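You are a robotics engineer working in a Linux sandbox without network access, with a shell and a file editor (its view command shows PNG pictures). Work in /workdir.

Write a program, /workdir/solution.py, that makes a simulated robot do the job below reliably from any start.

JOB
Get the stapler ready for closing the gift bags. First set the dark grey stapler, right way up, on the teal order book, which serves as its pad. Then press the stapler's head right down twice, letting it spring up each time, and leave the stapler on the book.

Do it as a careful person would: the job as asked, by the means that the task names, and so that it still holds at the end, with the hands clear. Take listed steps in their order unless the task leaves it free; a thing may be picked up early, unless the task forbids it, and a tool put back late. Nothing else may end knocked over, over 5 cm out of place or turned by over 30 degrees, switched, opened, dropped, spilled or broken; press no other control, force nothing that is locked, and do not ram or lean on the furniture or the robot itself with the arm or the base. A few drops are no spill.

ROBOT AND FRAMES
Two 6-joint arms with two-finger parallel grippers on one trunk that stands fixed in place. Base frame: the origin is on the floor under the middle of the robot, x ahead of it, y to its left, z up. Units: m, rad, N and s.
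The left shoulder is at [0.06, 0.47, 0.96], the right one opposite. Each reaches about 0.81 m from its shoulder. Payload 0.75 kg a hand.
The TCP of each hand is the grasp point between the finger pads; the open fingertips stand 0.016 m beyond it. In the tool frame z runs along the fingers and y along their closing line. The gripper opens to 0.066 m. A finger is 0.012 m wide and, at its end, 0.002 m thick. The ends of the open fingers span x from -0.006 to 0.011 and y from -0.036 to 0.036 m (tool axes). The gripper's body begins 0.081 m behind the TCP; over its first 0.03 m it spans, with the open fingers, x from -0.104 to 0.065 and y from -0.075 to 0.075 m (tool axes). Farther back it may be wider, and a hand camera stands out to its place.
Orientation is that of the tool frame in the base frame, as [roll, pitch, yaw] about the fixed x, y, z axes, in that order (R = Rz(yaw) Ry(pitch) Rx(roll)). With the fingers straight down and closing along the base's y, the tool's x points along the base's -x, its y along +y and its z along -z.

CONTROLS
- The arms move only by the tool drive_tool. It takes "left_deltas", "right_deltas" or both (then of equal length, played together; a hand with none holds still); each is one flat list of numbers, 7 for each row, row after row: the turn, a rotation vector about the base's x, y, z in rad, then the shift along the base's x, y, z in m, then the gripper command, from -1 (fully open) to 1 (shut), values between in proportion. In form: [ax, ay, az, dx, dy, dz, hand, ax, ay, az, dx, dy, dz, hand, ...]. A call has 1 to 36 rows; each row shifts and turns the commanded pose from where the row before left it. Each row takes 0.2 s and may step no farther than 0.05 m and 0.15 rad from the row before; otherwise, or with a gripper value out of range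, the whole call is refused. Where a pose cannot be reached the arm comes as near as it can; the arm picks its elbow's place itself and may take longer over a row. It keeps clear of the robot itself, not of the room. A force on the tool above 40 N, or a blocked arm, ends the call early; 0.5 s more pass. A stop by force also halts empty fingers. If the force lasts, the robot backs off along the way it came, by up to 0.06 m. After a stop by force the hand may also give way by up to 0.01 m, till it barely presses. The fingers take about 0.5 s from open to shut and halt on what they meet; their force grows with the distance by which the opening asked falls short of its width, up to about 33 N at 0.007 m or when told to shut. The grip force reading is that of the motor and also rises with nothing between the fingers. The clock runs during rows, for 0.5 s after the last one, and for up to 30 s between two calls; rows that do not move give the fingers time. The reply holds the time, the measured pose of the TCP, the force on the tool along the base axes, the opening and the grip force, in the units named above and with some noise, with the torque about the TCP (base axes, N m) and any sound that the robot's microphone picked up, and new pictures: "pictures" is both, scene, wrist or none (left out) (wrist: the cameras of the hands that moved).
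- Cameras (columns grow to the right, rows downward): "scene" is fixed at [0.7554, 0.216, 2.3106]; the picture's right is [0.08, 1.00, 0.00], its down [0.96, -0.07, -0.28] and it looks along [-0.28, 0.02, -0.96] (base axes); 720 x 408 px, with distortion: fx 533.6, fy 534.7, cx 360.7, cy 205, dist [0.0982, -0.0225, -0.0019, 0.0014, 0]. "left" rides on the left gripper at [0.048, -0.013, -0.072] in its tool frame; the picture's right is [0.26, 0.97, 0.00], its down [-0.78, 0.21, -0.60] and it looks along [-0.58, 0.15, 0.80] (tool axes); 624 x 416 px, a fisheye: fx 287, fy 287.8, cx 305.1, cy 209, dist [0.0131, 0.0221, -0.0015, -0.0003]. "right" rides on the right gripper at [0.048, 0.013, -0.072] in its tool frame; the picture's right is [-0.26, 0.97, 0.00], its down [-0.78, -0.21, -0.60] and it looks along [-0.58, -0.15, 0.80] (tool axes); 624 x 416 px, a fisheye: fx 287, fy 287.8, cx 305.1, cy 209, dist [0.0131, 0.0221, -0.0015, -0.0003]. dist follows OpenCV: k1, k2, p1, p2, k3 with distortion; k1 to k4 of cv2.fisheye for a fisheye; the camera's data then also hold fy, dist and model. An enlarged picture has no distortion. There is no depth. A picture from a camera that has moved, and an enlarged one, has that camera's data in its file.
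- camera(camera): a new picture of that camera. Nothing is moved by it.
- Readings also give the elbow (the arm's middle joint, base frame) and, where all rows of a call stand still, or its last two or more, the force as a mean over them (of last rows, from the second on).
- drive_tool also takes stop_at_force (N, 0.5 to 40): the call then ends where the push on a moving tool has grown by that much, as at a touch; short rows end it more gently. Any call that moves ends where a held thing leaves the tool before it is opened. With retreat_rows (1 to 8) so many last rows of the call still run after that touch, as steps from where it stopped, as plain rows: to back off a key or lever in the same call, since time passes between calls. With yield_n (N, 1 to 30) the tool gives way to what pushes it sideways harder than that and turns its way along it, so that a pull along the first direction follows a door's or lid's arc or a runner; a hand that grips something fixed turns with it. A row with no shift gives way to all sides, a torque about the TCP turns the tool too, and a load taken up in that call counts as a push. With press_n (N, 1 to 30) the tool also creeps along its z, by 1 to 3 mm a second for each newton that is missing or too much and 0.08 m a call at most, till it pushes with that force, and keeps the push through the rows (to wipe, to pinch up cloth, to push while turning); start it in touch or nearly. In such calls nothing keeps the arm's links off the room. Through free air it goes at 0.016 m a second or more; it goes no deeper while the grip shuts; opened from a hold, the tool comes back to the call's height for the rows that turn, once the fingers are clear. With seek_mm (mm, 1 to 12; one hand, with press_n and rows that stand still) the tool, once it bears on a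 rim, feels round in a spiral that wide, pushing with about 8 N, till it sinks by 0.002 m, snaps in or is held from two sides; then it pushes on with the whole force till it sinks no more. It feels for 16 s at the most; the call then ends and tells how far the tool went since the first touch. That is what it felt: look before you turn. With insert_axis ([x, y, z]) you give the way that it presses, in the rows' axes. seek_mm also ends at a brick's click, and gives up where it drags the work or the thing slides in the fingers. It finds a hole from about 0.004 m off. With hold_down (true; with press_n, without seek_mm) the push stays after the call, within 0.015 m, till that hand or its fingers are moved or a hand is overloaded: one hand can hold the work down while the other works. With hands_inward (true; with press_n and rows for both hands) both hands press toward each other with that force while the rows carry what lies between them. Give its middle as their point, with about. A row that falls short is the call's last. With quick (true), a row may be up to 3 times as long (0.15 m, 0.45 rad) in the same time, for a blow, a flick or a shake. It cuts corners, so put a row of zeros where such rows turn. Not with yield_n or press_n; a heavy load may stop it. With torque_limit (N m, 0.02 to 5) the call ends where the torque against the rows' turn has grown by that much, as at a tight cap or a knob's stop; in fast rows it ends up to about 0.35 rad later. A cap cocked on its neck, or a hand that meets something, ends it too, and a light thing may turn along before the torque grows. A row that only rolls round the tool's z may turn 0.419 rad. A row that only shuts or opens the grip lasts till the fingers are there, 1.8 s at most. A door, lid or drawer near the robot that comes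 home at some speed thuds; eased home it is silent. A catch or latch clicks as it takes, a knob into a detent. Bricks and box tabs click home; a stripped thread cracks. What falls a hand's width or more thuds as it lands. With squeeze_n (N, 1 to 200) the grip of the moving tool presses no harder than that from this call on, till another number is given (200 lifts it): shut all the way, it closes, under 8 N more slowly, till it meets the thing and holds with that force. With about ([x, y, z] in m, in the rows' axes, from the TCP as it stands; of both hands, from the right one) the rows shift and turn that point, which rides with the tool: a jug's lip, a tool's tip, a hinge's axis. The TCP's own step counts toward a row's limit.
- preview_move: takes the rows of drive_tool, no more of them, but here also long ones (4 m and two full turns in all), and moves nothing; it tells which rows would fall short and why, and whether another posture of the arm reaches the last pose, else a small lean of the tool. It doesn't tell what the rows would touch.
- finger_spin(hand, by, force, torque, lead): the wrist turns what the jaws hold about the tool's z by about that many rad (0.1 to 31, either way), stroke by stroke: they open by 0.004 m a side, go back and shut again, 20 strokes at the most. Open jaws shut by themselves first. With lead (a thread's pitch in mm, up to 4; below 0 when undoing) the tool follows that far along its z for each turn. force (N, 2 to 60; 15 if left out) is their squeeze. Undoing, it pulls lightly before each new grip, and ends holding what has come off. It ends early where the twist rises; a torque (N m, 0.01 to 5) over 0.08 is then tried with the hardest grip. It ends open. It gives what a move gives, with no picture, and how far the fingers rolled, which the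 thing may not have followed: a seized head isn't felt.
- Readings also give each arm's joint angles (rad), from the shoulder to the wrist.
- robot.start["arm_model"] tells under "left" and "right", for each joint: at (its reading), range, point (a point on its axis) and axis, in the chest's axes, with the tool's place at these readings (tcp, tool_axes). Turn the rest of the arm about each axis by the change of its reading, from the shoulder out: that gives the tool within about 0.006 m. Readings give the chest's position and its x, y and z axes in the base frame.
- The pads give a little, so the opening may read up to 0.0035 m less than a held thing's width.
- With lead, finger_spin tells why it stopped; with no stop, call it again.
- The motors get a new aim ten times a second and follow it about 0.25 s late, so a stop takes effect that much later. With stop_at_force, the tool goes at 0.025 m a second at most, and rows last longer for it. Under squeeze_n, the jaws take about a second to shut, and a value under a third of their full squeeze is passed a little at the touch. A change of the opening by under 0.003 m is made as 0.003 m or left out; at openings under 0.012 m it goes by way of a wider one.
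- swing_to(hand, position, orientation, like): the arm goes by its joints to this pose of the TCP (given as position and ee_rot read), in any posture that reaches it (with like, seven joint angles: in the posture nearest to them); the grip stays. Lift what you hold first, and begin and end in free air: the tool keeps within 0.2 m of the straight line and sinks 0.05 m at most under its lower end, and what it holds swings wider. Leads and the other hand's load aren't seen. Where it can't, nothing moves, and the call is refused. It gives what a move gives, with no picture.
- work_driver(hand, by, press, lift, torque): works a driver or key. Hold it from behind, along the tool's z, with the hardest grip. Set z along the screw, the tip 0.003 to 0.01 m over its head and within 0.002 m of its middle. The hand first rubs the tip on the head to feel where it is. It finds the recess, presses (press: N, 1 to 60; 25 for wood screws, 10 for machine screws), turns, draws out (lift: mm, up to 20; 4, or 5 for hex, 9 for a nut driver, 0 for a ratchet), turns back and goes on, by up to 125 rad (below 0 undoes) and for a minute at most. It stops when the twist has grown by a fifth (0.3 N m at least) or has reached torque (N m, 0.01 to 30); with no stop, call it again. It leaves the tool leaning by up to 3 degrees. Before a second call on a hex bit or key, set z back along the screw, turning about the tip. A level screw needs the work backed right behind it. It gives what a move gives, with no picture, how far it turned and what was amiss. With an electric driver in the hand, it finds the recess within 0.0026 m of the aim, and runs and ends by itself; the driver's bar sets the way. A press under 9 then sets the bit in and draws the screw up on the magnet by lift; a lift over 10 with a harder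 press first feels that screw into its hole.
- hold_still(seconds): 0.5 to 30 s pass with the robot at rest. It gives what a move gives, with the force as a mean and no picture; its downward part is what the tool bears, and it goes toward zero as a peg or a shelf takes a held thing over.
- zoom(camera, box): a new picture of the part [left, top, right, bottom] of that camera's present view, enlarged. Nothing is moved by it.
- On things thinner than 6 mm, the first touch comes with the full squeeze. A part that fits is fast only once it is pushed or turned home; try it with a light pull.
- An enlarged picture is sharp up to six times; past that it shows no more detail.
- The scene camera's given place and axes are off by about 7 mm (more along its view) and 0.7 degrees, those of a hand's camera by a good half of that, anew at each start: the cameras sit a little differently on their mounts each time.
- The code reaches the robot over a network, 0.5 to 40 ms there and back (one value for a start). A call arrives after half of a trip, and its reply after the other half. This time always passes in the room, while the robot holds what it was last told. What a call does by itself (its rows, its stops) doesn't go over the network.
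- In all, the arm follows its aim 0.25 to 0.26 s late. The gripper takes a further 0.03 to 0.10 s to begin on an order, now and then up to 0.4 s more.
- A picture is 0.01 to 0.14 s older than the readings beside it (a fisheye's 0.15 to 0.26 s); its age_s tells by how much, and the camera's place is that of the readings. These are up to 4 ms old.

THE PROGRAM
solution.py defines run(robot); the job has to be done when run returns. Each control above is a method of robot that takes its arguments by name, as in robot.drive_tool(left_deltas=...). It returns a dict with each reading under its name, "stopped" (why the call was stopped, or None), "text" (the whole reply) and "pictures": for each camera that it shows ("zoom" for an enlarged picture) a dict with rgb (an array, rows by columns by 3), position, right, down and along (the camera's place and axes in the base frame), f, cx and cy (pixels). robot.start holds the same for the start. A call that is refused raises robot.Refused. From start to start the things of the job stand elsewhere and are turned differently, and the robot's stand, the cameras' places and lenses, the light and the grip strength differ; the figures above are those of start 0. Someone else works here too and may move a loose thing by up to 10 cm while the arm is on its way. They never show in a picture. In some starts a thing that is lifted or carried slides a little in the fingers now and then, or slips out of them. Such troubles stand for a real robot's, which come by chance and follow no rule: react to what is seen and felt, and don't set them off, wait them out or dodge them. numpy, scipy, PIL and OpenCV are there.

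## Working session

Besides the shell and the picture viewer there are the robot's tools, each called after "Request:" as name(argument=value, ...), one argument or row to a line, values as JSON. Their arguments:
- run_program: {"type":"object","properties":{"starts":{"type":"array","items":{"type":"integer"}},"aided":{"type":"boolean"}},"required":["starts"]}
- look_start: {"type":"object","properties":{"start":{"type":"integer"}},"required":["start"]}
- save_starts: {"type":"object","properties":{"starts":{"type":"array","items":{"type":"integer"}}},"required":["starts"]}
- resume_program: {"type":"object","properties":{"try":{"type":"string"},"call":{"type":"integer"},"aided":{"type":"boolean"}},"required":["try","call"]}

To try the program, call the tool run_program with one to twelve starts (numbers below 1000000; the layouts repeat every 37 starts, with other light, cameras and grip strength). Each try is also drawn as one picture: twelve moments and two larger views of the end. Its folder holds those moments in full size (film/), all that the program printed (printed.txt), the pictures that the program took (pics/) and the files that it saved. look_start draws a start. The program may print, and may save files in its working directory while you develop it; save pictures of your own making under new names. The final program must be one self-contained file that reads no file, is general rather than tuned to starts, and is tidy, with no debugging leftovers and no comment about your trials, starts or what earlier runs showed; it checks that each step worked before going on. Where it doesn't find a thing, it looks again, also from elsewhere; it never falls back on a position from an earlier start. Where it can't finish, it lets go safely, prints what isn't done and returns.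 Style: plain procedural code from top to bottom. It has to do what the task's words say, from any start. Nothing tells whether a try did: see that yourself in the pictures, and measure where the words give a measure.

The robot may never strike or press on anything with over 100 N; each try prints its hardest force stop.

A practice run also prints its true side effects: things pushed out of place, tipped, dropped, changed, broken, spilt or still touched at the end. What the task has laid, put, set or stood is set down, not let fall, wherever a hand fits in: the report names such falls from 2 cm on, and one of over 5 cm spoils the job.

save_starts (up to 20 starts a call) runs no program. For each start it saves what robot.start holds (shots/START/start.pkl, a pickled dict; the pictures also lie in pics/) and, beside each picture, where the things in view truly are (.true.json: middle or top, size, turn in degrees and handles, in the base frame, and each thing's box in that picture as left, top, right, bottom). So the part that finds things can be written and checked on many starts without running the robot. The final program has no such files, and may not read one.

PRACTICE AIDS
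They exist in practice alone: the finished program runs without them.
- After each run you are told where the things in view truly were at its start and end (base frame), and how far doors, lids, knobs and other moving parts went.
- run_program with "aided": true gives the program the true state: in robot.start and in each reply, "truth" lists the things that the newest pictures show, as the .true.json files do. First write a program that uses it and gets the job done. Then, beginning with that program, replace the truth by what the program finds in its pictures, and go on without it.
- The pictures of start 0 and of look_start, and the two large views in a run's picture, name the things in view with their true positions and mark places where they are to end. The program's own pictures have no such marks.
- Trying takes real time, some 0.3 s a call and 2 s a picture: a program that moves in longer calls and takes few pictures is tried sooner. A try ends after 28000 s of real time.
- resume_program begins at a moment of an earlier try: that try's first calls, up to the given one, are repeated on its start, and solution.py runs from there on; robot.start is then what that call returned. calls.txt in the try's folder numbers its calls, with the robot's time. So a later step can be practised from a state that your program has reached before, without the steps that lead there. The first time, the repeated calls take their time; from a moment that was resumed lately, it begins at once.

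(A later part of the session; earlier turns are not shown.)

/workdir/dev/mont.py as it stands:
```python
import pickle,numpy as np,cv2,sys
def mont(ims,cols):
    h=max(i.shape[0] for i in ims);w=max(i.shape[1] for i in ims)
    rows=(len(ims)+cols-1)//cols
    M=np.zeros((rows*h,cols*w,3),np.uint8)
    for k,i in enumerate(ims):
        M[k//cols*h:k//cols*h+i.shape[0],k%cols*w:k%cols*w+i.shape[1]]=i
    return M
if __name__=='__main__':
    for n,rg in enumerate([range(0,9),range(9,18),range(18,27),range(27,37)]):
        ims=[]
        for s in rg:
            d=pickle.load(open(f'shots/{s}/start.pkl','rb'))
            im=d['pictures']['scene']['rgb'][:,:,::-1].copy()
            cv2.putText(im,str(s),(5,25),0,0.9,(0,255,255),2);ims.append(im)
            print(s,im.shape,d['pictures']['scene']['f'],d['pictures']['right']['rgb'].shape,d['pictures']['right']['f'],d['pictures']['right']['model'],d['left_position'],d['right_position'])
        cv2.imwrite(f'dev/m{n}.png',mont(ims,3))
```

```bash
cd /workdir && sed -n 330,760p dev/src.py
```

```text
def shoulder_to_wrist(rig, hand, q, standoff=0.0):
    return q[..., :3] - (WRIST + standoff) * finger_axis(q) - rig["shoulder"][hand]


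def stretch(rig, hand, q, standoff=0.0):
    return np.linalg.norm(shoulder_to_wrist(rig, hand, q, standoff), axis=-1)


def bearing(rig, hand, point):
    offset = point[..., :2] - rig["shoulder"][hand][:2]
    return np.arctan2(offset[..., 1], offset[..., 0])


def facing(rig, hand, point, heading):
    """The same heading, counted from the arm's own direction so that the wrist never winds up."""
    outward = bearing(rig, hand, point)
    return outward + wrap(heading - outward)


def pulled_in(rig, hand, q, limit=FULL_STRETCH):
    """The pose, shifted level towards the shoulder if the arm would stretch beyond the limit."""
    arm = shoulder_to_wrist(rig, hand, q)
    excess = np.hypot(*arm[:2]) - np.sqrt(max(limit ** 2 - arm[2] ** 2, 0.01))
    return q - np.array([*unit(arm[:2]), 0, 0, 0, 0]) * max(excess, 0)


def tilted_to_reach(rig, hand, q, leans, most_roll, standoff=0.0, limit=EASY_STRETCH):
    """The pose, drawn back along the fingers by standoff and tilted just enough to be in reach."""
    changes = np.array([(0, 0, 0, 0, lean - q[4], roll) for lean in [q[4], *leans]
                        for roll in np.linspace(-most_roll, most_roll, 41)])
    excess = np.maximum(stretch(rig, hand, q + changes - rig["bias"][hand], standoff) - limit, 0)
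    best = q + changes[np.argmin(np.hypot(changes[:, 4], 1.3 * changes[:, 5]) + 30 * excess)]
    best[:3] -= standoff * finger_axis(best)
    return best


def drive(rig, hand, goal, step=0.035, pause=0):
    """Take the commanded pose straight to the goal. False if the arm stopped on the way."""
    start = rig["command"][hand]
    change = goal - start
    count = int(np.ceil(max(np.linalg.norm(change[:3]) / step, np.abs(change[3:]).sum() / (3.5 * step), 1)))
    path = [start] + [pulled_in(rig, hand, start + change * (i + 1) / count) for i in range(count)]
    path += path[-1:] * pause
    while len(path) > 1:
        part, path = path[:37], path[36:]
        rows = []
        for a, b in zip(part, part[1:]):
            turn = Rotation.from_matrix(tool_frame(b)[:3, :3] @ tool_frame(a)[:3, :3].T).as_rotvec()
            rows += [*turn, *(b - a)[:3], rig["grip"][hand]]
        try:
            rig["reply"] = rig["robot"].drive_tool(**{hand + "_deltas": list(map(float, rows))}, pictures="none")
        except rig["robot"].Refused as refusal:
            print("A move was refused:", refusal)
            return False
        rig["command"][hand] = part[-1]
        dbg_move(rig, hand)  #DBG
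        if rig["reply"]["stopped"] or "out of reach" in rig["reply"]["text"]:
            rig["command"][hand] = reading(rig, hand)
            return False
    return True


def travel(rig, hand, target):
    """A long move through free air to a true pose."""
    for _ in range(3):
        if drive(rig, hand, target - rig["bias"][hand], pause=1):
            return True
    return False


def settle(rig, hand, target, tolerance=0.003, tries=4, limit=FULL_STRETCH):
    """Bring the hand to a true pose; the command leads by as much as the soft joints trail."""
    aim = pulled_in(rig, hand, target - rig["bias"][hand], limit)
    most_lead = np.array([0.015, 0.015, 0.035, 0.06, 0.06, 0.06])
    for _ in range(tries):
        lead = np.clip(rig["command"][hand] - reading(rig, hand), -most_lead, most_lead)
        if not drive(rig, hand, aim + lead, step=0.02):
            return
        error = aim - reading(rig, hand)
        if np.abs(error[:3]).max() < tolerance and np.abs(error[3:]).max() < 0.03:
            return


def set_grip(rig, hand, grip):
    rig["grip"][hand] = grip
    drive(rig, hand, rig["command"][hand], pause=4)


def back_off(rig, hand):
    """Draw the hand back along its fingers and up, clear of everything on the counter."""
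    q = where(rig, hand)
    if q[2] < COUNTER + 0.11:
        q[:3] += np.array([0, 0, 0.015]) - 0.05 * finger_axis(q)
        settle(rig, hand, q, tolerance=0.008, tries=3, limit=EASY_STRETCH + 0.01)
        q[2] = max(q[2], COUNTER + 0.13)
        travel(rig, hand, pulled_in(rig, hand, q, EASY_STRETCH))


def park(rig, hand):
    """Put the open hand beside the work, where it hides nothing from the scene camera."""
    back_off(rig, hand)
    rig["grip"][hand], rig["bias"][hand] = OPEN, np.zeros(6)
    x, y, _ = rig["shoulder"][hand]
    spot = np.array([x + 0.21, y + np.sign(y) * 0.04, COUNTER + 0.21, 0, 0, 0])
    if np.abs(reading(rig, hand) - spot).max() > 0.04:
        travel(rig, hand, spot)


# ---------------------------------------------------------------- looking

def find_mount(rig, hand, picture):
    """Measure where the hand camera sits from the open fingertips that it sees."""
    view = make_view(picture)
    tool = tool_frame(reading(rig, hand))
    fingers = finger_shape(rig["reply"][hand + "_grip_width"])
    spread = np.array([0.005, 0.005, 0.005, 0.001, 0.001, 0.001])
    seen, share, _ = fit(view, "grey", fingers, tool, tool[:3, 3], spread, (30, 24, 16, 10, 6, 3))
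    if share > rig["mount_share"][hand]:
        rig["mount"][hand] = np.linalg.inv(seen if share > 0.6 else tool) @ view["camera"]
        rig["mount_share"][hand] = share


def hand_view(rig, hand):
    """A new picture from the hand camera, placed at the hand's true pose, without the fingers."""
    rig["reply"] = rig["robot"].hold_still(seconds=0.5)
    reply = rig["robot"].camera(camera=hand)
    picture = reply["pictures"][hand]
    if rig["grip"][hand] == OPEN and rig["mount_share"][hand] < 0.9:
        find_mount(rig, hand, picture)
    view, tool = make_view(picture), tool_frame(where(rig, hand))
    view["camera"] = tool @ rig["mount"][hand]
    hide(view, finger_shape(rig["reply"][hand + "_grip_width"]), tool, ("grey", "teal"), 4)
    dbg_keep(rig, hand, reply, view)  #DBG
    return view


def locate(view, image, shape, guess, pivot, spread, span):
    """Search near the guess, then fit. Returns what fit does."""
    turns = np.radians([-8, -4, 0, 4, 8])
    start = search(view, image, shape, guess, span, turns, 0.002)[0]
    start = search(view, image, shape, start, 0.01, turns / 2, 0.002)[0]
    return fit(view, image, shape, start, pivot, spread)


def correct_hand(rig, hand, thing, seen):
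    """Given where a thing is and where the hand camera saw it, say where the hand truly is."""
    believed = where(rig, hand)
    true = tool_vector(thing @ np.linalg.inv(seen) @ tool_frame(believed), believed[3])
    rig["bias"][hand] += true - believed


def first_sight(rig, hand, stapler):
    """Find the stapler from the hand, with either end as its nose. Returns its pose, or None."""
    view, spread = hand_view(rig, hand), np.array([0.02, 0.02, 0.012, 0.06, 0.06, 0.08])
    ways = [stapler, stapler @ turned((0, 0, np.pi))]
    fits = [locate(view, "grey", stapler_shape(), way, where(rig, hand)[:3], spread, 0.045) for way in ways]
    best = int(fits[1][1] > fits[0][1] + 0.03)
    seen, share, count = fits[best]
    dbg_fit(rig, "first", ways[best], fits[best], stapler_shape(), fits[1 - best][1])  #DBG
    if share < 0.75 or count < 100:
        return None
    correct_hand(rig, hand, ways[best], seen)
    return ways[best]


def still_there(rig, hand, view, stapler):
    """Whether the stapler is seen where it is expected; a clear sight refines the hand's pose."""
    spread = np.array([0.004, 0.004, 0.003, 0.015, 0.015, 0.03])
    seen, share, count = fit(view, "grey", stapler_shape(), stapler, where(rig, hand)[:3], spread)
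    dbg_fit(rig, "again", stapler, (seen, share, count), stapler_shape())  #DBG
    if share < 0.55 or count < 30 or np.linalg.norm(seen[:3, 3] - stapler[:3, 3]) > 0.015:
        return False
    if share > 0.7:
        correct_hand(rig, hand, stapler, seen)
    return True


def close_view(rig, view, point):
    """An enlarged scene picture round a point."""
    picture = view["picture"]
    local = apply(np.linalg.inv(view["camera"]), point)
    centre, half = project(picture, local), 0.125 * picture["f"] / local[2]
    size = np.array(picture["rgb"].shape[1::-1])
    corner = np.clip(centre - half, 0, size - 2 * half)
    reply = rig["robot"].zoom(camera="scene", box=[int(x) for x in (*corner, *(corner + 2 * half))])
    zoomed = make_view(reply["pictures"]["zoom"])
    dbg_keep(rig, "zoom", reply, zoomed)  #DBG
    return zoomed


def find_thing(rig, view, image, shape, height_at, ends):
    """The level pose of a thing anywhere on the working part of the counter, or None."""
    spread = np.array([0.02, 0.02, 0.006, 0.02, 0.02, 0.1])
    middle = level(0.5, 0, height_at(np.array([0.5, 0, COUNTER])), 0)
    for rough in search(view, image, shape, middle, 0.42, np.radians(np.arange(0, 180, 10)), 0.004, 3):
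        rough[2, 3] = height_at(rough[:3, 3])
        near = view if view["picture"].get("model") == "fisheye" else close_view(rig, view, rough[:3, 3])
        fits = [locate(near, image, shape, rough @ turned((0, 0, end)), rough[:3, 3], spread, 0.025)
                for end in ends]
        seen, share, count = max(fits, key=lambda result: result[1])
        dbg_fit(rig, "scene " + image, rough, (seen, share, count), shape, min(f[1] for f in fits))  #DBG
        if share > 0.65 and count > 130:
            return level(*seen[:2, 3], height_at(seen[:3, 3]), heading_of(seen))
    return None


def book_margin(book, points):
    """How far inside the book's edges all the points lie; negative if some stick out."""
    return (BOOK_HALF - np.abs(apply(np.linalg.inv(book), points)[..., :2])).min()


def look_from(rig, hand, x, y):
    """A view from the hand camera, held high over a point of the counter."""
    q = np.array([x, y, COUNTER + 0.17, 0, 0, 0])
    q[3] = bearing(rig, hand, q)
    travel(rig, hand, tilted_to_reach(rig, hand, q, np.arange(0, 0.7, 0.05), 0.0))
    view = hand_view(rig, hand)
    park(rig, hand)
    return view


def survey(rig):
    """Park both hands and find the stapler and the book: from above, failing that from the hands.

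    Returns their poses, each None if it was not found, and the scene view.
    """
    for hand in HANDS:
        park(rig, hand)
    reply = rig["robot"].camera(camera="scene")
    scene = make_view(reply["pictures"]["scene"])
    dbg_keep(rig, "scene", reply, scene)  #DBG
    stapler = book = None

    def ground(point):
        return COUNTER + BOOK_THICK * (book is not None and book_margin(book, point) > 0)

    for view in itertools.chain([scene], (look_from(rig, *lookout) for lookout in LOOKOUTS)):
        if DBG_NO_SCENE and view is scene: continue  #DBG
        found = find_thing(rig, view, "teal", book_shape(), lambda point: COUNTER + BOOK_THICK, [0])
        book = book if found is None else found
        found = find_thing(rig, view, "grey", stapler_shape(), ground, [0, np.pi])
        stapler = stapler if found is None else found
        if stapler is not None and book is not None:
            stapler[2, 3] = ground(stapler[:3, 3])
            break
    return stapler, book, scene


def free_spots(view, stapler):
    """Poses (x, y, z, heading) at which the stapler could stand on bare counter between the arms."""
    cell, centre = 0.004, np.array([0.48, 0.05, COUNTER])
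    ground = floor_grid(centre, 0.32, cell)
    light = sample(view, "bare", apply(np.linalg.inv(view["camera"]), ground))
    local = np.abs(apply(np.linalg.inv(stapler), ground))
    bare = (np.nan_to_num(light) > 0.62) | ((local[..., 0] < 0.085) & (local[..., 1] < 0.04))
    bare = cv2.morphologyEx(bare.astype(np.uint8), cv2.MORPH_CLOSE, np.ones((3, 3)))
    room = cv2.distanceTransform(np.pad(bare, 1), cv2.DIST_L2, 5)[1:-1, 1:-1] * cell
    spots = np.array([(centre[0] + x, centre[1] + y, COUNTER, heading)
                      for x in np.arange(-0.2, 0.2, 0.0125) for y in np.arange(-0.2, 0.2, 0.0125)
                      for heading in np.radians(np.arange(0, 360, 15))])
    along = np.column_stack([np.cos(spots[:, 3]), np.sin(spots[:, 3])])
    spine = spots[:, None, :2] + along[:, None] * np.linspace(-0.06, 0.06, 5)[:, None]
    index = np.round((spine - ground[0, 0, :2]) / cell).astype(int)
    return spots[room[index[..., 0], index[..., 1]].min(axis=1) > 0.036]


# ---------------------------------------------------------------- planning

def grasp_pose(spots, grasp):
    """Hand poses that hold the head of staplers at spots (x, y, z, heading).

    A grasp is (turn, lean, back): the hand's heading against the stapler's, its lean, and how far
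    behind the stapler's middle, as the hand sees it, the fingers close.
    """
    turn, lean, back = grasp
    heading = spots[..., 3] + turn
    height = 0.034 - 0.13 * back * np.cos(turn)
    return np.stack([spots[..., 0] - back * np.cos(heading), spots[..., 1] - back * np.sin(heading),
                     spots[..., 2] + height, heading, lean + 0 * heading, 0 * heading], axis=-1)


def effort(rig, hand, spots, grasp, most_roll):
    """How awkward it is for a hand to hold the stapler in this way just over each spot."""
    q = grasp_pose(spots, grasp) + np.array([0, 0, 0.02, 0, 0, 0])
    twist = np.abs(wrap(q[..., 3] - bearing(rig, hand, q)))
    costs = []
    for roll in np.linspace(-most_roll, most_roll, 9):
        length = stretch(rig, hand, q + np.array([0, 0, 0, 0, 0, roll]))
        costs.append(4 * abs(roll) + 10 * np.maximum(length - 0.55, 0) + 120 * np.maximum(length - EASY_STRETCH, 0))
    return np.min(costs, axis=0) + 10 * np.maximum(twist - 1.9, 0)


def plan_carry(rig, stapler, book, view):
    """The next carry as (hand, grasp, spot).

    Where no hand reaches both the stapler and the book with ease, the stapler goes first to a free
    spot on the counter from which it can be taken on.
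    """
    start = np.array([*stapler[:3, 3], heading_of(stapler)])
    skews = np.array([0, -0.17, 0.17] * 2)
    goals = np.array([(*book[:3, 3], heading_of(book) + skew + np.pi * (i > 2)) for i, skew in enumerate(skews)])
    slants = [(0, 0), (10, 0), (20, 0), (28, 0), (35, 0), (35, 0.012), (41, 0.012), (41, 0.024), (47, 0.024), (47, 0.04)]
    ways = [(hand, (turn, np.radians(lean), back)) for hand in HANDS for turn in (0, np.pi) for lean, back in slants]
    hold = np.array([0.8 * lean ** 2 + 5 * max(lean - 0.6, 0) + 30 * back for _, (_, lean, back) in ways])
    pick = hold + [effort(rig, hand, start, grasp, 0.5) for hand, grasp in ways]
    thumbs = np.array([apply(level(*goal), THUMB_SPOT) for goal in goals])
    far = np.min([np.linalg.norm(thumbs - rig["shoulder"][hand], axis=1) for hand in HANDS], axis=0)
    poor = 2 * np.abs(skews) + 5 * np.maximum(far - 0.56, 0)
    place = np.array([effort(rig, hand, goals, grasp, 0.0) + poor for hand, grasp in ways])
    direct = pick[:, None] + place
    way, goal = np.unravel_index(direct.argmin(), direct.shape)
    spots = free_spots(view, stapler)
    print("  plan direct %.2f" % direct.min(), ways[way], len(spots))  #DBG
    if len(spots):
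        there = np.array([effort(rig, hand, spots, grasp, 0.0) for hand, grasp in ways])
        onward = (there + (hold + place.min(axis=1))[:, None]).min(axis=0)
        length = np.linalg.norm(spots[:, :2] - start[:2], axis=1) + 0.1 * np.abs(wrap(spots[:, 3] - start[3]))
        relay = pick[:, None] + there + onward + length + 0.7
        print("  plan relay %.2f" % relay.min(), ways[relay.min(1).argmin()], spots[relay.min(0).argmin()])  #DBG
        if relay.min() < direct.min():
            way, spot = np.unravel_index(relay.argmin(), relay.shape)
            return *ways[way], spots[spot]
    return *ways[way], goals[goal]


# ---------------------------------------------------------------- picking up and setting down

def holding(rig, hand):
    return 0.015 < rig["reply"][hand + "_grip_width"] < 0.045


def pick_up(rig, hand, grasp, stapler):
    """Close in on the stapler under the hand camera and grip it. Returns its pose, or None."""
    turn, lean, back = grasp
    leans = np.arange(lean, max(np.radians(39), lean + 0.05), 0.02)

    def approach(standoff, behind, above):
        q = grasp_pose(np.array([*stapler[:3, 3], heading_of(stapler)]), (turn, lean, back))
        q[3] = facing(rig, hand, q, q[3])
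        q[:3] += [-behind * np.cos(q[3]), -behind * np.sin(q[3]), above]
        return tilted_to_reach(rig, hand, q, leans, 0.6, standoff, EASY_STRETCH + 0.006)

    travel(rig, hand, approach(0.085, 0.03, 0.015))
    seen = first_sight(rig, hand, stapler)
    if seen is None:
        return None
    turn += heading_of(seen) - heading_of(stapler)
    stapler = seen
    for index, stage in enumerate([(0.055, 0.012, 0.005), (0.027, 0, 0), (0, 0, 0), (0, 0, 0)]):
        settle(rig, hand, approach(*stage), tolerance=0.004 if index < 3 else 0.003, tries=3)
        if not still_there(rig, hand, hand_view(rig, hand), stapler):
            return None
        miss = np.abs(approach(0, 0, 0) - where(rig, hand))[:3].max()
        if miss < 0.004:
            break
    print("  grasp err", np.round((where(rig, hand) - approach(0, 0, 0)) * [1e3, 1e3, 1e3, 57, 57, 57], 1), np.round(np.degrees(where(rig, hand)[3:])), "%.3f" % stretch(rig, hand, reading(rig, hand)))  #DBG
    if miss > 0.014:
        return None
    set_grip(rig, hand, SHUT)
    if not holding(rig, hand):
        set_grip(rig, hand, OPEN)
        return None
    return stapler


def see_held(rig, hand, held):
    """The stapler's pose in the tool frame as the picture shows it; the old one if it doesn't."""
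    view = hand_view(rig, hand)
    tool = tool_frame(where(rig, hand))
    spread = np.array([0.003, 0.003, 0.004, 0.06, 0.06, 0.06])
    seen, share, count = fit(view, "grey", stapler_shape(), tool @ held, tool[:3, 3], spread, (24, 18, 12, 8, 5, 3))
    dbg_fit(rig, "held", tool @ held, (seen, share, count), stapler_shape())  #DBG
    return np.linalg.inv(tool) @ seen if share > 0.7 and count > 40 else held


def holding_pose(rig, hand, held, goal, height):
    """The hand pose that has the held stapler level over the goal, its foot at the given height."""
    tool = frame((0, 0, height - goal[2, 3])) @ goal @ np.linalg.inv(held)
    q = tool_vector(tool, bearing(rig, hand, goal[:3, 3]))
    q[4] = np.clip(q[4], -0.3, 0.85)
    return tilted_to_reach(rig, hand, q, [], 0.2, limit=FULL_STRETCH - 0.008)


def carry(rig, hand, target):
    """Go to the target in short legs, which keeps the height true. Stops if the load is lost."""
    start = where(rig, hand)
    change = target - start
    legs = int(np.ceil(max(np.linalg.norm(change[:3]) / 0.05, abs(change[3]) / 0.35)))
    for leg in range(1, legs + 1):
        if leg < legs:
            settle(rig, hand, start + change * leg / legs, tries=1, limit=EASY_STRETCH + 0.006)
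        else:
            settle(rig, hand, target, tolerance=0.005, tries=3)
        if not holding(rig, hand):
            return


def lower(rig, hand, target):
    """Sink at the target until the hand stops following and the stapler bears on something."""
    heights = [where(rig, hand)[2]]
    for _ in range(24):
        command = rig["command"][hand].copy()
        command[:3] += [*np.clip(0.5 * (target - where(rig, hand))[:2], -0.002, 0.002), -0.005]
        went = drive(rig, hand, command)
        heights.append(where(rig, hand)[2])
        print("    lower h %.1f" % (1e3 * (heights[-1] - target[2])), rig["reply"][hand + "_contact_force"])  #DBG
        stalled = len(heights) > 2 and heights[-3] - heights[-1] < 0.002
        needed = 11 if heights[-1] < target[2] + 0.01 else 18
        if not went or not holding(rig, hand) or (stalled and force(rig, hand)[2] > needed):
            return


def move_stapler(rig, stapler, book, view):
    """One carry: onto the book, or to a spot from which the book can be reached."""
    hand, grasp, spot = plan_carry(rig, stapler, book, view)
    stapler = pick_up(rig, hand, grasp, stapler)
    if stapler is None:
        print("The stapler could not be taken where it had been seen; looking again.")
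        return
    held = np.linalg.inv(tool_frame(where(rig, hand))) @ stapler
    held[1, 3] -= apply(held, np.array([0, 0, 0.034]))[1]
    goal, height = level(*spot), COUNTER + CARRY_HEIGHT
    lifted = where(rig, hand) + np.array([0, 0, height - stapler[2, 3], 0, 0, 0])
    settle(rig, hand, lifted, tolerance=0.006, limit=EASY_STRETCH + 0.008)
    for _ in range(2):
        if holding(rig, hand):
            held = see_held(rig, hand, held)
            carry(rig, hand, holding_pose(rig, hand, held, goal, height))
    if holding(rig, hand):
```

```bash
cd /workdir && sed -n 760,910p dev/src.py; cat dev/build.py dev/sm.py dev/ov.py
```

```text
    if holding(rig, hand):
        lower(rig, hand, holding_pose(rig, hand, held, goal, goal[2, 3]))
        hand_view(rig, hand); print("  placed", dbg_truth(rig), rig["reply"][hand + "_grip_width"])  #DBG
    if not holding(rig, hand):
        print("The stapler slipped from the fingers; looking for it.")
        hand_view(rig, hand); print("  slipped", dbg_truth(rig), rig["reply"][hand + "_grip_width"])  #DBG
        return
    drive(rig, hand, rig["command"][hand] + np.array([0, 0, 0.012, 0, 0, 0]))
    set_grip(rig, hand, OPEN)


# ---------------------------------------------------------------- pressing

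def thumb_pose(rig, hand, stapler, standoff, behind, above):
    """The hand pose with the fingertips over the front of the head and the camera before the nose."""
    spot = apply(stapler, THUMB_SPOT + [behind, 0, above])
    outward = bearing(rig, hand, spot)
    heading = outward + np.clip(wrap(heading_of(stapler) + np.pi - outward), -2.4, 2.4)
    q = tilted_to_reach(rig, hand, np.array([*spot, heading, 0, 0]), np.arange(-0.57, 0.67, 0.03), 0.66,
                        standoff + FINGERTIP[2], PRESS_STRETCH)
    q[:3] -= FINGERTIP[0] * tool_frame(q)[:3, 0]
    return q


def push_down(rig, hand, stapler):
    """Push in steps until the head yields no more, then lift clear. True if it went right down."""
    top, start = rig["command"][hand].copy(), where(rig, hand)
    touch, sunk, give, went = None, 0.0, 1.0, True
    for _ in range(30):
        before, push = where(rig, hand), np.linalg.norm(force(rig, hand))
        if not went or sunk > 0.022 or before[2] < start[2] - 0.05 or (touch is not None and push > FIRM):
            break
        # The fingertips follow the head's arc, which runs a little towards the nose.
        drift = before[:2] - start[:2] - 0.22 * sunk * stapler[:2, 0]
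        depth = np.clip((FIRM + 1 - push) / 1000, 0.002, 0.007)
        step = np.array([*np.clip(-0.6 * drift, -0.003, 0.003), -depth, 0, 0, 0])
        went = drive(rig, hand, rig["command"][hand] + step, step=0.002 if push > 30 else 0.01)
        if went and (touch is not None or force(rig, hand)[2] > 11):
            height = where(rig, hand)[2]
            touch = height if touch is None else touch
            sunk, give = touch - height, (before[2] - height) / depth
        rig["truth"] = rig["robot"].camera(camera=hand).get("truth") if force(rig, hand)[2] > 27 and rig["truth"] is not None or force(rig, hand)[2] > 27 and "truth" in rig["robot"].start else None  #DBG
        print("    push", np.round((where(rig, hand) - start) * [1e3, 1e3, 1e3, 57, 57, 57], 1), "lag %.1f" % (1e3 * depth), force(rig, hand).tolist(), dbg_truth(rig))  #DBG
        if sunk > 0.012 and give < 0.1 and force(rig, hand)[2] > 30:
            break
    on_head = 0.008 < sunk <= 0.022 and before[2] >= start[2] - 0.05
    if on_head and went and give >= 0.1:
        # The head was still yielding at the limit of a slow push: one firm stroke takes it home.
        drive(rig, hand, rig["command"][hand] - np.array([0, 0, 0.02, 0, 0, 0]))
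    print("  pressed sunk %.1f give %.2f went %s touch %.1f" % (1e3 * sunk, give, went, 1e3 * (start[2] - (touch or 0))))  #DBG
    drive(rig, hand, top, step=0.012)
    drive(rig, hand, top + np.array([0, 0, 0.025, 0, 0, 0]), step=0.012)
    return on_head and (went or sunk > 0.012)


def ready_to_press(rig, hand, stapler, book):
    """Look from over the nose whether the stapler is in place, on the book, with its head up."""
    settle(rig, hand, thumb_pose(rig, hand, stapler, 0.0, 0, 0.03), tolerance=0.004, tries=5)
    set_grip(rig, hand, OPEN)
    view, spread = hand_view(rig, hand), np.array([0.015, 0.015, 0.002, 0.015, 0.015, 0.08])
    if not still_there(rig, hand, view, stapler):
        return False
    hide(view, stapler_shape(), stapler, ["teal"], 5)
    seen, share, count = locate(view, "teal", book_shape(), book, book[:3, 3], spread, 0.06)
    dbg_fit(rig, "book %.0f" % (1e3 * book_margin(seen, apply(stapler, FOOT))), book, (seen, share, count), book_shape())  #DBG
    return share < 0.8 or count < 150 or book_margin(seen, apply(stapler, FOOT)) > -0.015


def press_head(rig, stapler, book, wanted):
    """Press the head up to the wanted number of times. Returns how many presses were confirmed."""
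    spot = apply(stapler, THUMB_SPOT)
    hand = min(HANDS, key=lambda h: np.linalg.norm(spot - rig["shoulder"][h]))
    travel(rig, hand, thumb_pose(rig, hand, stapler, 0.055, 0.02, 0.01))
    seen = first_sight(rig, hand, stapler)
    if seen is None:
        return 0
    if seen is not stapler:
        stapler = seen
        travel(rig, hand, thumb_pose(rig, hand, stapler, 0.055, 0.02, 0.01))
        if first_sight(rig, hand, stapler) is not stapler:
            return 0
    done = 0
    while ready_to_press(rig, hand, stapler, book) and done < wanted:
        set_grip(rig, hand, SHUT)
        settle(rig, hand, thumb_pose(rig, hand, stapler, 0.0, 0, 0.016), tolerance=0.002)
        print("  press pose", hand, np.round(np.degrees(where(rig, hand)[3:])), stretch(rig, hand, reading(rig, hand)))  #DBG
        if not push_down(rig, hand, stapler):
            print("The head was not felt to go right down; looking again.")
            break
        done += 1
    return done


# ---------------------------------------------------------------- the job

def run(robot):
    start = robot.start
    rig = {"robot": robot, "reply": start,
           "shoulder": {h: np.add(start["chest position"], start["arm_model"][h]["point"][1]) for h in HANDS},
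           "command": {h: np.zeros(6) for h in HANDS}, "grip": dict.fromkeys(HANDS, OPEN),
           "bias": {h: np.zeros(6) for h in HANDS}, "mount": {}, "mount_share": dict.fromkeys(HANDS, -1.0)}
    for hand in HANDS:
        rig["command"][hand] = reading(rig, hand)
        find_mount(rig, hand, start["pictures"][hand])
    presses, on_book = 0, False
    for rounds_left in range(12, -1, -1):
        stapler, book, view = survey(rig)
        if stapler is None or book is None:
            print("The stapler and the book were not both found.")
            on_book = False
            continue
        margin = book_margin(book, apply(stapler, FOOT))
        on_book = margin > (0.003 if presses == 0 else -0.005)
        print("survey margin %.1f" % (1e3 * margin), dbg_truth(rig), rig["reply"]["time"])  #DBG
        if on_book and presses == 2:
            print("Done: the stapler stands on the book and its head was pressed twice.")
            return
        if rounds_left and on_book:
            presses += press_head(rig, stapler, book, 2 - presses)
        elif rounds_left:
            move_stapler(rig, stapler, book, view)
    if not on_book:
        print("Not done: the stapler is not seen to stand on the book.")
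    if presses < 2:
        print(f"Not done: the head was pressed right down {presses} of 2 times.")
#DBG_REST
def dbg_truth(rig):
    T={t['name']:t for t in rig.get('truth') or []}
    s,h,b=T.get('dark grey stapler'),T.get('stapler head'),T.get('teal order book')
    return '%s %s %s'%(s and (s['centre'],s['yaw'],s['tilt'],s['foot_top_z'][0]),h and h['now'],b and (b['centre'][:2],b['yaw'])) if T else ''
def dbg_keep(rig,tag,reply,view):
    rig['truth']=reply.get('truth'); rig['n']=rig.get('n',0)+1; rig['view']=view
    d=dict(tag=tag,picture=view['picture'],camera=view['camera'],truth=rig['truth'],reply={k:v for k,v in rig['reply'].items() if k!='pictures'})
    if tag in HANDS: d.update(where=where(rig,tag),bias=rig['bias'][tag].copy(),mount=rig['mount'][tag])
    rig['rec']=d
    pickle.dump(d,open('v%03d.pkl'%rig['n'],'wb'))
def dbg_fit(rig,tag,guess,res,shape,other=None):
    seen,share,count=res; E=np.linalg.inv(guess)@seen; view=rig['view']
    print('  v%03d %-10s'%(rig['n'],tag),' '.join('%5.1f'%x for x in [*E[:3,3]*1000,*np.degrees(Rotation.from_matrix(E[:3,:3]).as_rotvec())]),'sh %.2f n %d'%(share,count),'' if other is None else 'o %.2f'%other,dbg_truth(rig) if tag in('held',) else '')
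    rig['rec'].setdefault('fits',[]).append((tag,guess,seen,share,count)); pickle.dump(rig['rec'],open('v%03d.pkl'%rig['n'],'wb'))
def dbg_move(rig,hand):
    r=rig['reply']; extra=[l for l in r['text'].split('\n') if not l.startswith(('left_','right_','chest','time','stops so far')) and 'joints allow' not in l]
    if extra or r['stopped']: print('  !!',r['time'],extra,r['stopped'])
    open('moves.txt','a').write('%s %s cmd %s err %s F %s w %s str %.3f\n'%(r['time'],hand,np.round(rig['command'][hand],3),np.round((reading(rig,hand)-rig['command'][hand])*[1e3,1e3,1e3,57,57,57],1),r[hand+'_contact_force'],r[hand+'_grip_width'],stretch(rig,hand,reading(rig,hand))))
_print=print
def print(*a):
    open('log.txt','a').write(' '.join(map(str,a))+'\n')
    if not str(a[0]).startswith((' ','survey')): _print(*a)
import sys
s=open('dev/src.py').read()
if 'final' in sys.argv:
    s=s[:s.index('#DBG_REST')]
    s=''.join(l for l in s.splitlines(True) if '#DBG' not in l)
open('solution.py','w').write(s)
compile(s,'solution.py','exec')
import sys,re,numpy as np
# compact summary of runs; only the notable fits
for r in sys.argv[1:]:
    print('==',r.split('/')[-1]); ang=None; out=[]
    for l in open(r+'/log.txt'):
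        l=l.rstrip()
        m=re.match(r'\s+(v\d+) (.{10}) (.*) sh (\S+) n (\d+)(?: o (\S+))?(.*)',l)
        if m:
            sh=float(m.group(4)); tag=m.group(2).strip(); d=[abs(float(x)) for x in m.group(3).split()]
            tilt=re.search(r'\], \S+, (\d+), (\S+)\)',m.group(7))
            odd=sh<0.78 or (tag=='again' and max(d[:3])>6) or (tag=='held' and (max(d[3:])>4 or (tilt and int(tilt.group(1))>4))) or (tag.startswith('book') and int(tag.split()[1])<6) or (tag=='first' and sh-float(m.group(6))<0.03)
            if odd: out.append('%s %s %s sh%.2f n%s %s %s'%(m.group(1),tag,','.join('%.0f'%float(x) for x in m.group(3).split()),sh,m.group(5),m.group(6) or '',tilt.groups() if tilt else ''))
        elif l.startswith('    push'):
            t=re.search(r'\] \(\[(.*?)\], (\S+), (\S+), .*?\) (\S+)',l)
            if t: ang=max(ang or 0,float(t.group(4)))
        elif l.startswith('  pressed'): out.append('P'+l[9:].replace('sunk ','').replace('went True ','')+' ang %s'%ang); ang=None
        elif l.startswith('survey'): out.append('M'+l.split()[2])
        elif l.startswith('  grasp err'): out.append('G'+re.sub(r'\s+',' ',l[11:]).split('] ',1)[1])
        elif l.startswith('  placed'): out.append('pl'+str(re.findall(r'\], \S+, (\d+), (\S+)\)',l))+l.split()[-1])
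        elif l.startswith('  !!'): out.append('!!'+l[4:11]+(' F' if 'passed its' in l else l[11:150]))
        elif l.startswith('  slipped'): out.append(l[:120])
        elif not l.startswith((' ','Done')): out.append(l[:32])
    print('  ',' | '.join(out))
import sys,pickle,cv2,numpy as np,builtins
sys.path.insert(0,'dev')
import src
from mont import mont
def draw(im,pic,cam,shape,pose,col):
    T=np.linalg.inv(cam)@pose; eye=np.linalg.inv(T)[:3,3]
    for b in shape['dark']:
        p,_=src.outline(b,eye)
        for u,v in src.project(pic,src.apply(T,p)):
            if abs(u)<3000 and abs(v)<3000: cv2.circle(im,(int(round(u)),int(round(v))),1,col,-1)
def show(f,gamma=0.7):
    d=pickle.load(open(f,'rb')); pic=d['picture']
    im=(255*(pic['rgb'][:,:,::-1]/255.)**gamma).astype(np.uint8).copy()
    for tag,g,s,sh,n,*rest in d.get('fits',[]):
        shape=rest[0] if rest else src.book_shape() if ('book' in tag or 'teal' in tag) else src.stapler_shape()
        draw(im,pic,d['camera'],shape,g,(0,0,255)); draw(im,pic,d['camera'],shape,s,(0,255,0))
    if 'where' in d:
        draw(im,pic,d['camera'],src.finger_shape(d['reply'][d['tag']+'_grip_width']),src.tool_frame(d['where']),(255,255,0))
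    cv2.putText(im,f.split('/')[-2][4:]+' '+f.split('/')[-1][:4]+' t%.0f'%d['reply']['time'],(5,15),0,0.5,(0,255,255),1)
    return im
if __name__=='__main__':
    cols=int(sys.argv[1]); ims=[]; run=None
    for a in sys.argv[2:]:
        if '/' in a or '_' in a: run=a if '/' in a else 'runs/'+a
        else:
            im=show('%s/v%03d.pkl'%(run,int(a)))
            s=min(624/im.shape[1],416/im.shape[0],1.0)
            ims.append(cv2.resize(im,None,fx=s,fy=s,interpolation=cv2.INTER_AREA))
    cv2.imwrite('dev/v.png',mont(ims,cols))
```

```bash
cd /workdir && ls runs | tail -20; cat runs/012_start43/log.txt | head -80; grep -n -B6 -A3 -i "stop" runs/012_start42/moves.txt | head -60
```

```text
008_start1
008_start21
008_start33
008_start34
008_start6
008_start8
009_start21
010_start21
011_start12
011_start21
011_start26
011_start9
012_start42
012_start43
012_start52
012_start54
012_start58
012_start66
012_start68
012_start69
  v002 scene teal   0.8  -2.4  13.4  -0.0  -0.4   3.7 sh 1.00 n 390 o 1.00 
  v003 scene grey  -5.6  -2.4  11.9  -0.1  -0.5   1.3 sh 1.00 n 197 o 0.89 
survey margin -174.9 ([0.539, 0.069, 0.937], 141.0, 0, 0.92) -0.0 ([0.49, -0.135], 3.0) 6.6
  plan direct 3.23 ('right', (0, np.float64(0.8203047484373349), 0.04)) 10048
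  plan relay 3.65 ('left', (0, np.float64(0.17453292519943295), 0)) [0.3675     0.0375     0.92       4.71238898]
  v004 first      -14.7   6.9   7.8   4.2  -1.2  -5.0 sh 1.00 n 167 o 0.78 
  v005 again       -1.4  -0.1   0.1   0.5   0.5   0.3 sh 1.00 n 192  
  v006 again       -0.7  -0.1   0.0   0.3   0.4   0.2 sh 0.87 n 159  
  v007 again        0.8  -0.2  -0.9   0.2   0.2   0.4 sh 0.51 n 84  
The stapler could not be taken where it had been seen; looking again.
  v009 scene teal   0.8  -2.4  13.4   0.0  -0.5   3.7 sh 1.00 n 390 o 1.00 
  v010 scene grey  -5.6  -2.4  11.8  -0.1  -0.6   1.3 sh 1.00 n 197 o 0.89 
survey margin -174.9 ([0.539, 0.069, 0.937], 141.0, 0, 0.92) -0.0 ([0.49, -0.135], 3.0) 27.4
  plan direct 3.23 ('right', (0, np.float64(0.8203047484373349), 0.04)) 10038
  plan relay 3.65 ('left', (0, np.float64(0.17453292519943295), 0)) [0.3675     0.0375     0.92       4.71238898]
  v011 first      -14.8   6.3   8.2   3.9  -1.1  -5.1 sh 1.00 n 181 o 0.73 
  v012 again       -1.0   0.5  -0.6   0.8   0.5   0.5 sh 1.00 n 202  
  v013 again       -0.4  -0.6   0.1   0.3   0.6   0.0 sh 0.88 n 164  
  v014 again        0.4  -0.0  -0.5   0.2   0.1   0.4 sh 0.51 n 91  
The stapler could not be taken where it had been seen; looking again.
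  v016 scene teal   0.8  -2.4  13.4  -0.0  -0.5   3.7 sh 1.00 n 390 o 1.00 
  v017 scene grey  -5.6  -2.4  11.8  -0.0  -0.5   1.3 sh 1.00 n 195 o 0.89 
survey margin -174.9 ([0.539, 0.069, 0.937], 141.0, 0, 0.92) -0.0 ([0.49, -0.135], 3.0) 48.2
  plan direct 3.23 ('right', (0, np.float64(0.8203047484373349), 0.04)) 10036
  plan relay 3.65 ('left', (0, np.float64(0.17453292519943295), 0)) [0.3675     0.0375     0.92       4.71238898]
  v018 first      -15.2   7.3   8.2   4.2  -1.1  -4.9 sh 1.00 n 166 o 0.60 
  v019 again       -0.8  -0.3  -0.4   0.5   0.5   0.3 sh 1.00 n 190  
  v020 again       -0.4  -0.6   0.1   0.1   0.3   0.0 sh 0.87 n 158  
  v021 again        0.7   0.2  -0.7   0.3   0.2   0.4 sh 0.42 n 75  
The stapler could not be taken where it had been seen; looking again.
  v023 scene teal   0.9  -2.3  13.4   0.0  -0.5   3.7 sh 1.00 n 390 o 1.00 
  v024 scene grey  -5.6  -2.4  11.8  -0.1  -0.6   1.3 sh 1.00 n 197 o 0.88 
survey margin -174.9 ([0.539, 0.069, 0.937], 141.0, 0, 0.92) -0.0 ([0.49, -0.135], 3.0) 68.8
  plan direct 3.23 ('right', (0, np.float64(0.8203047484373349), 0.04)) 10034
  plan relay 3.65 ('left', (0, np.float64(0.17453292519943295), 0)) [0.3675     0.0375     0.92       4.71238898]
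  v025 first      -14.6   6.8   8.0   3.9  -1.2  -5.0 sh 1.00 n 167 o 0.54 
  v026 again       -1.0  -0.5  -0.5   0.9   0.4   0.4 sh 1.00 n 201  
  v027 again       -0.9  -0.5   0.2   0.2   0.7   0.1 sh 0.81 n 148  
  v028 again        0.5   0.4  -0.7   0.3   0.1   0.4 sh 0.49 n 87  
The stapler could not be taken where it had been seen; looking again.
  v030 scene teal   0.8  -2.4  13.4   0.0  -0.5   3.7 sh 1.00 n 390 o 1.00 
  v031 scene grey  -5.6  -2.4  11.8  -0.1  -0.6   1.3 sh 1.00 n 197 o 0.89 
survey margin -174.9 ([0.539, 0.069, 0.937], 141.0, 0, 0.92) -0.0 ([0.49, -0.135], 3.0) 89.7
  plan direct 3.23 ('right', (0, np.float64(0.8203047484373349), 0.04)) 10032
  plan relay 3.65 ('left', (0, np.float64(0.17453292519943295), 0)) [0.3675     0.0375     0.92       4.71238898]
  v032 first      -14.8   6.4   7.7   3.9  -1.1  -5.2 sh 1.00 n 168 o 0.66 
  v033 again       -1.2  -0.1  -0.1   0.7   0.4   0.6 sh 1.00 n 199  
  v034 again       -0.6  -0.3   0.0   0.2   0.5   0.0 sh 0.85 n 155  
  v035 again        0.9   0.0  -0.7   0.3   0.3   0.4 sh 0.63 n 107  
  grasp err [-2.4 -0.3  0.2  0.1  0.   0.2] [51. 47.  0.] 0.546
  v036 held         1.4  -0.1  -0.6   0.8  -0.0  -0.0 sh 0.50 n 89  ([0.539, 0.071, 0.965], 140.0, 0, 0.947) -0.0 ([0.49, -0.135], 3.0)
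  v037 held         1.2   1.7   0.6   2.9  -0.7   1.6 sh 0.47 n 79  ([0.489, -0.137, 0.971], -176.0, 2, 0.951) -0.0 ([0.49, -0.135], 3.0)
    lower h 20.1 [4.5, -0.3, 3.3]
    lower h 15.8 [5.6, 0.6, 5.3]
    lower h 11.2 [4.7, 0.0, 4.3]
    lower h 5.6 [3.7, -0.7, 5.3]
    lower h 1.9 [4.4, -0.3, 5.2]
    lower h 0.8 [8.9, 1.0, 10.1]
    lower h 0.4 [11.3, 1.4, 14.4]
  placed ([0.489, -0.133, 0.947], -177.0, 1, 0.929) -0.0 ([0.49, -0.135], 3.0) 0.0353
  v040 scene teal   0.9  -2.3  12.7  -0.1  -0.4   3.8 sh 1.00 n 390 o 1.00 
  v041 scene grey  -1.4  -0.5  15.2   0.1  -0.3   3.2 sh 1.00 n 180 o 0.96 
survey margin 17.9 ([0.488, -0.134, 0.946], -177.0, 0, 0.929) -0.0 ([0.49, -0.135], 3.0) 135.7
  v042 first        5.7  27.8  -0.4   4.5  -3.3  -4.5 sh 1.00 n 201 o 0.56 
  v043 again       -1.3   1.5   0.3   0.2   0.0  -0.1 sh 1.00 n 173  
  v043 book 16     -1.6   1.2   1.5  -1.6  -0.0  -0.1 sh 1.00 n 320  
  press pose right [-87. -22.  13.] 0.5462142424463078
    push [ 1.3  1.1 -3.5 -0.2 -0.3  0.3] lag 7.0 [7.5, 5.0, 6.7] 
    push [  1.4   1.5 -10.1  -0.4  -0.5   0.4] lag 7.0 [15.5, 10.2, 13.8] 
    push [  1.    1.6 -11.6  -0.4  -1.2   1. ] lag 7.0 [14.8, 12.1, 16.2] 
    push [  1.2   1.6 -13.2  -0.6  -1.7   1.5] lag 7.0 [14.8, 11.5, 16.2] 
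    push [  1.    2.  -15.   -0.7  -2.2   1.7] lag 7.0 [14.3, 9.4, 18.9] 
    push [  0.8   2.2 -16.9  -0.8  -2.7   2.2] lag 7.0 [13.5, 9.6, 20.9] 
    push [  1.1   2.5 -19.3  -0.9  -3.1   2.6] lag 7.0 [11.7, 8.9, 24.8] 
    push [  1.    2.9 -22.   -1.1  -3.5   2.9] lag 7.0 [12.3, 8.4, 25.8] 
    push [  0.9   3.2 -24.2  -1.1  -3.8   3.2] lag 7.0 [14.3, 9.2, 28.9] ([0.489, -0.133, 0.946], -177.0, 0, 0.929) 7.8 ([0.49, -0.135], 3.0)
    push [  0.8   3.  -24.6  -1.3  -4.4   3.8] lag 4.5 [16.3, 12.5, 30.4] ([0.489, -0.133, 0.946], -177.0, 0, 0.929) 8.0 ([0.49, -0.135], 3.0)
  pressed sunk 14.5 give 0.09 went True touch 10.1
  v044 again       -0.4   0.5   0.9   0.2   0.6   0.6 sh 0.99 n 189  
  v044 book 17     -0.7  -0.5   1.7  -1.7   0.1   0.1 sh 1.00 n 327  
```

```bash
cd /workdir && python3 dev/ov.py 2 012_start43 6 7 35 36; awk '$1>=80 && $1<=92' runs/012_start42/moves.txt; echo; awk '$1>=85 && $1<=96' runs/012_start69/moves.txt; grep -n -B3 -A2 '!!' runs/012_start42/log.txt runs/012_start69/log.txt | cut -c1-260
```

```text
80.1 right cmd [ 0.404  0.05   0.969  1.757  0.57  -0.003] err [-1.2 -5.8  0.   0.9 -0.6  1.9] F [-19.6, -23.0, -4.2] w 0.066 str 0.580
82.1 right cmd [ 0.402  0.067  0.947  1.751  0.575 -0.006] err [-1.  -5.4 -0.   1.  -0.5  1.9] F [-18.9, -23.6, -3.1] w 0.066 str 0.584
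85.0 right cmd [ 0.402  0.067  0.947  1.751  0.575 -0.006] err [-0.6 -4.8 -0.2  0.8 -0.5  2. ] F [-8.1, -11.1, 0.6] w 0.0282 str 0.584
85.9 right cmd [ 0.397  0.061  0.979  1.751  0.575 -0.006] err [  0.8  -4.1 -28.5   0.7  -2.    3.5] F [-2.8, -3.5, -9.7] w 0.0282 str 0.586
86.8 right cmd [ 0.395  0.06   1.007  1.753  0.603 -0.03 ] err [  2.   -1.9 -35.5   0.6  -2.6   3.9] F [-1.0, -1.8, -11.5] w 0.0282 str 0.588
87.5 right cmd [ 0.394  0.058  1.014  1.755  0.613 -0.03 ] err [  1.6   0.3 -28.8   0.5  -2.1   3.5] F [22.4, 26.5, 2.2] w 0.0282 str 0.588
88.4 right cmd [ 0.394  0.056  1.008  1.756  0.604 -0.03 ] err [ -0.1   1.1 -25.3   0.5  -1.8   3.7] F [-5.5, -5.4, -3.4] w 0.0282 str 0.587
90.6 right cmd [0.426 0.02  0.981 1.601 0.571 0.034] err [  0.2   2.  -18.    0.5  -1.4   1. ] F [24.4, 24.3, 1.0] w 0.0282 str 0.569
92.0 right cmd [ 0.457 -0.019  0.998  1.43   0.595  0.014] err [ -0.2   2.3 -17.    0.5  -1.7   0.9] F [23.6, 20.8, 0.7] w 0.0282 str 0.553

85.6 right cmd [ 0.394 -0.264  0.964 -0.478  0.095  0.045] err [-0.5 -2.5  5.2  0.2  0.5  0.2] F [3.1, 0.8, 7.9] w 0.0281 str 0.426
86.3 right cmd [ 0.393 -0.264  0.959 -0.478  0.095  0.045] err [ 0.3 -2.1  8.6  0.3  0.7  0.6] F [8.5, 5.5, 17.4] w 0.0285 str 0.424
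87.1 right cmd [ 0.393 -0.264  0.954 -0.478  0.095  0.045] err [ 1.2 -1.4 12.5  0.5  1.   1.2] F [8.0, 5.3, 20.3] w 0.0285 str 0.422
87.9 right cmd [ 0.392 -0.264  0.949 -0.478  0.095  0.045] err [ 2.3 -0.1 15.8  0.4  1.4  1.7] F [9.1, 4.3, 22.5] w 0.0285 str 0.420
88.6 right cmd [ 0.391 -0.265  0.944 -0.478  0.095  0.045] err [ 3.4  1.  19.5  0.4  1.7  2.3] F [9.2, 5.6, 27.0] w 0.0285 str 0.417
89.4 right cmd [ 0.39  -0.266  0.939 -0.478  0.095  0.045] err [ 4.6  1.8 22.9  0.5  2.   2.8] F [9.9, 5.6, 29.7] w 0.0289 str 0.415
90.3 right cmd [ 0.389 -0.267  0.934 -0.478  0.095  0.045] err [ 5.4  2.8 23.9  0.7  2.2  3.1] F [10.3, 6.3, 30.4] w 0.0274 str 0.411
91.6 right cmd [ 0.388 -0.268  0.929 -0.478  0.095  0.045] err [ 6.1  3.4 24.2  0.5  2.3  3.6] F [7.2, 5.8, 27.0] w 0.0255 str 0.407
92.7 right cmd [ 0.387 -0.269  0.924 -0.478  0.095  0.045] err [ 7.   4.6 30.   0.7  2.6  4. ] F [-3.5, -1.8, 2.1] w 0.0255 str 0.406
94.6 right cmd [ 0.394 -0.264  0.966 -0.465  0.141  0.115] err [-2.  -1.5 -8.4 -0.2 -0.5 -0.8] F [-6.3, -3.6, -9.0] w 0.0255 str 0.409
runs/012_start42/log.txt-38-  v021 again        1.0  -1.0   0.1   0.1   0.1  -0.1 sh 0.99 n 164  
runs/012_start42/log.txt-39-  v022 again       -3.3   0.0  -0.1   0.1   0.3   0.3 sh 0.94 n 136  
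runs/012_start42/log.txt-40-  grasp err [ 1.  -2.5 -0.2 -0.2 -0.3  0.2] [102.  36.   0.] 0.584
runs/012_start42/log.txt:41:  !! 88.4 ['stopped in row 1 (right hand): the force on the tool passed its limit at 40 N (the readings are from after the stop); the commanded pose is now the measured one'] stopped in row 1 (right hand): the force on the tool pass
runs/012_start42/log.txt-42-  v023 held        -0.5   0.9  -0.1   0.1  -0.2  -0.4 sh 0.90 n 99  ([0.394, 0.057, 0.973], 12.0, 1, 0.955) -0.0 ([0.486, -0.057], 164.0)
runs/012_start42/log.txt-43-  v024 held        -0.8  -0.4   0.1  -0.5  -0.1   0.4 sh 0.90 n 103  ([0.49, -0.054, 0.969], -16.0, 1, 0.951) -0.0 ([0.486, -0.057], 164.0)
--
runs/012_start42/log.txt-70-    push [  0.4  -0.4 -26.9  -0.2   3.   -1.6] lag 7.0 [11.9, 9.6, 29.8] ([0.49, -0.053, 0.946], -17.0, 0, 0.929) 6.9 ([0.486, -0.057], 164.0)
runs/012_start42/log.txt-71-    push [  0.4  -0.7 -28.5  -0.4   3.4  -1.9] lag 4.5 [11.7, 9.4, 31.8] ([0.491, -0.053, 0.946], -17.0, 0, 0.929) 7.7 ([0.486, -0.057], 164.0)
runs/012_start42/log.txt-72-    push [  0.4  -0.9 -29.2  -0.5   3.9  -2.1] lag 2.8 [15.5, 12.0, 32.5] ([0.491, -0.053, 0.946], -17.0, 0, 0.929) 8.0 ([0.486, -0.057], 164.0)
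runs/012_start42/log.txt:73:  !! 137.7 ['stopped in row 1 (right hand): the force on the tool passed its limit at 42 N (the readings are from after the stop); the commanded pose is now the measured one'] stopped in row 1 (right hand): the force on the tool pas
runs/012_start42/log.txt-74-  pressed sunk 13.4 give 0.25 went True touch 15.8
runs/012_start42/log.txt-75-  v031 again       -3.7   1.7   0.1   0.3   0.2   0.7 sh 1.00 n 209  
--
runs/012_start42/log.txt-86-    push [  0.8  -1.8 -26.6  -1.4   3.8  -2.7] lag 6.8 [14.8, 7.2, 29.9] ([0.492, -0.05, 0.946], -17.0, 0, 0.929) 7.0 ([0.486, -0.057], 164.0)
runs/012_start42/log.txt-87-    push [  0.7  -1.8 -27.9  -1.5   4.1  -2.9] lag 3.9 [15.4, 8.7, 30.8] ([0.492, -0.05, 0.946], -17.0, 0, 0.929) 7.7 ([0.486, -0.057], 164.0)
runs/012_start42/log.txt-88-    push [  0.6  -1.6 -28.9  -1.5   4.3  -3.1] lag 2.5 [17.1, 8.8, 32.8] ([0.492, -0.05, 0.946], -17.0, 0, 0.929) 8.0 ([0.486, -0.057], 164.0)
runs/012_start42/log.txt:89:  !! 162.3 ['stopped in row 1 (right hand): the force on the tool passed its limit at 41 N (the readings are from after the stop); the commanded pose is now the measured one'] stopped in row 1 (right hand): the force on the tool pas
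runs/012_start42/log.txt-90-  pressed sunk 15.0 give 0.40 went True touch 13.9
runs/012_start42/log.txt-91-  v032 again       -5.5  -0.0   0.4   0.2  -0.1   0.5 sh 0.95 n 216  
--
runs/012_start69/log.txt-53-    lower h -3.7 [9.9, 5.6, 29.7]
runs/012_start69/log.txt-54-    lower h -7.7 [10.3, 6.3, 30.4]
runs/012_start69/log.txt-55-    lower h -12.4 [7.2, 5.8, 27.0]
runs/012_start69/log.txt:56:  !! 92.7 ['stopped in row 1 (right hand): the force on the tool passed its limit at 40 N (the readings are from after the stop); the commanded pose is now the measured one'] stopped in row 1 (right hand): the force on the tool pass
runs/012_start69/log.txt-57-    lower h -11.6 [-3.5, -1.8, 2.1]
runs/012_start69/log.txt-58-  placed ([0.393, -0.266, 0.947], 59.0, 2, 0.929) 0.1 ([0.39, -0.271], 61.0) 0.0255
```

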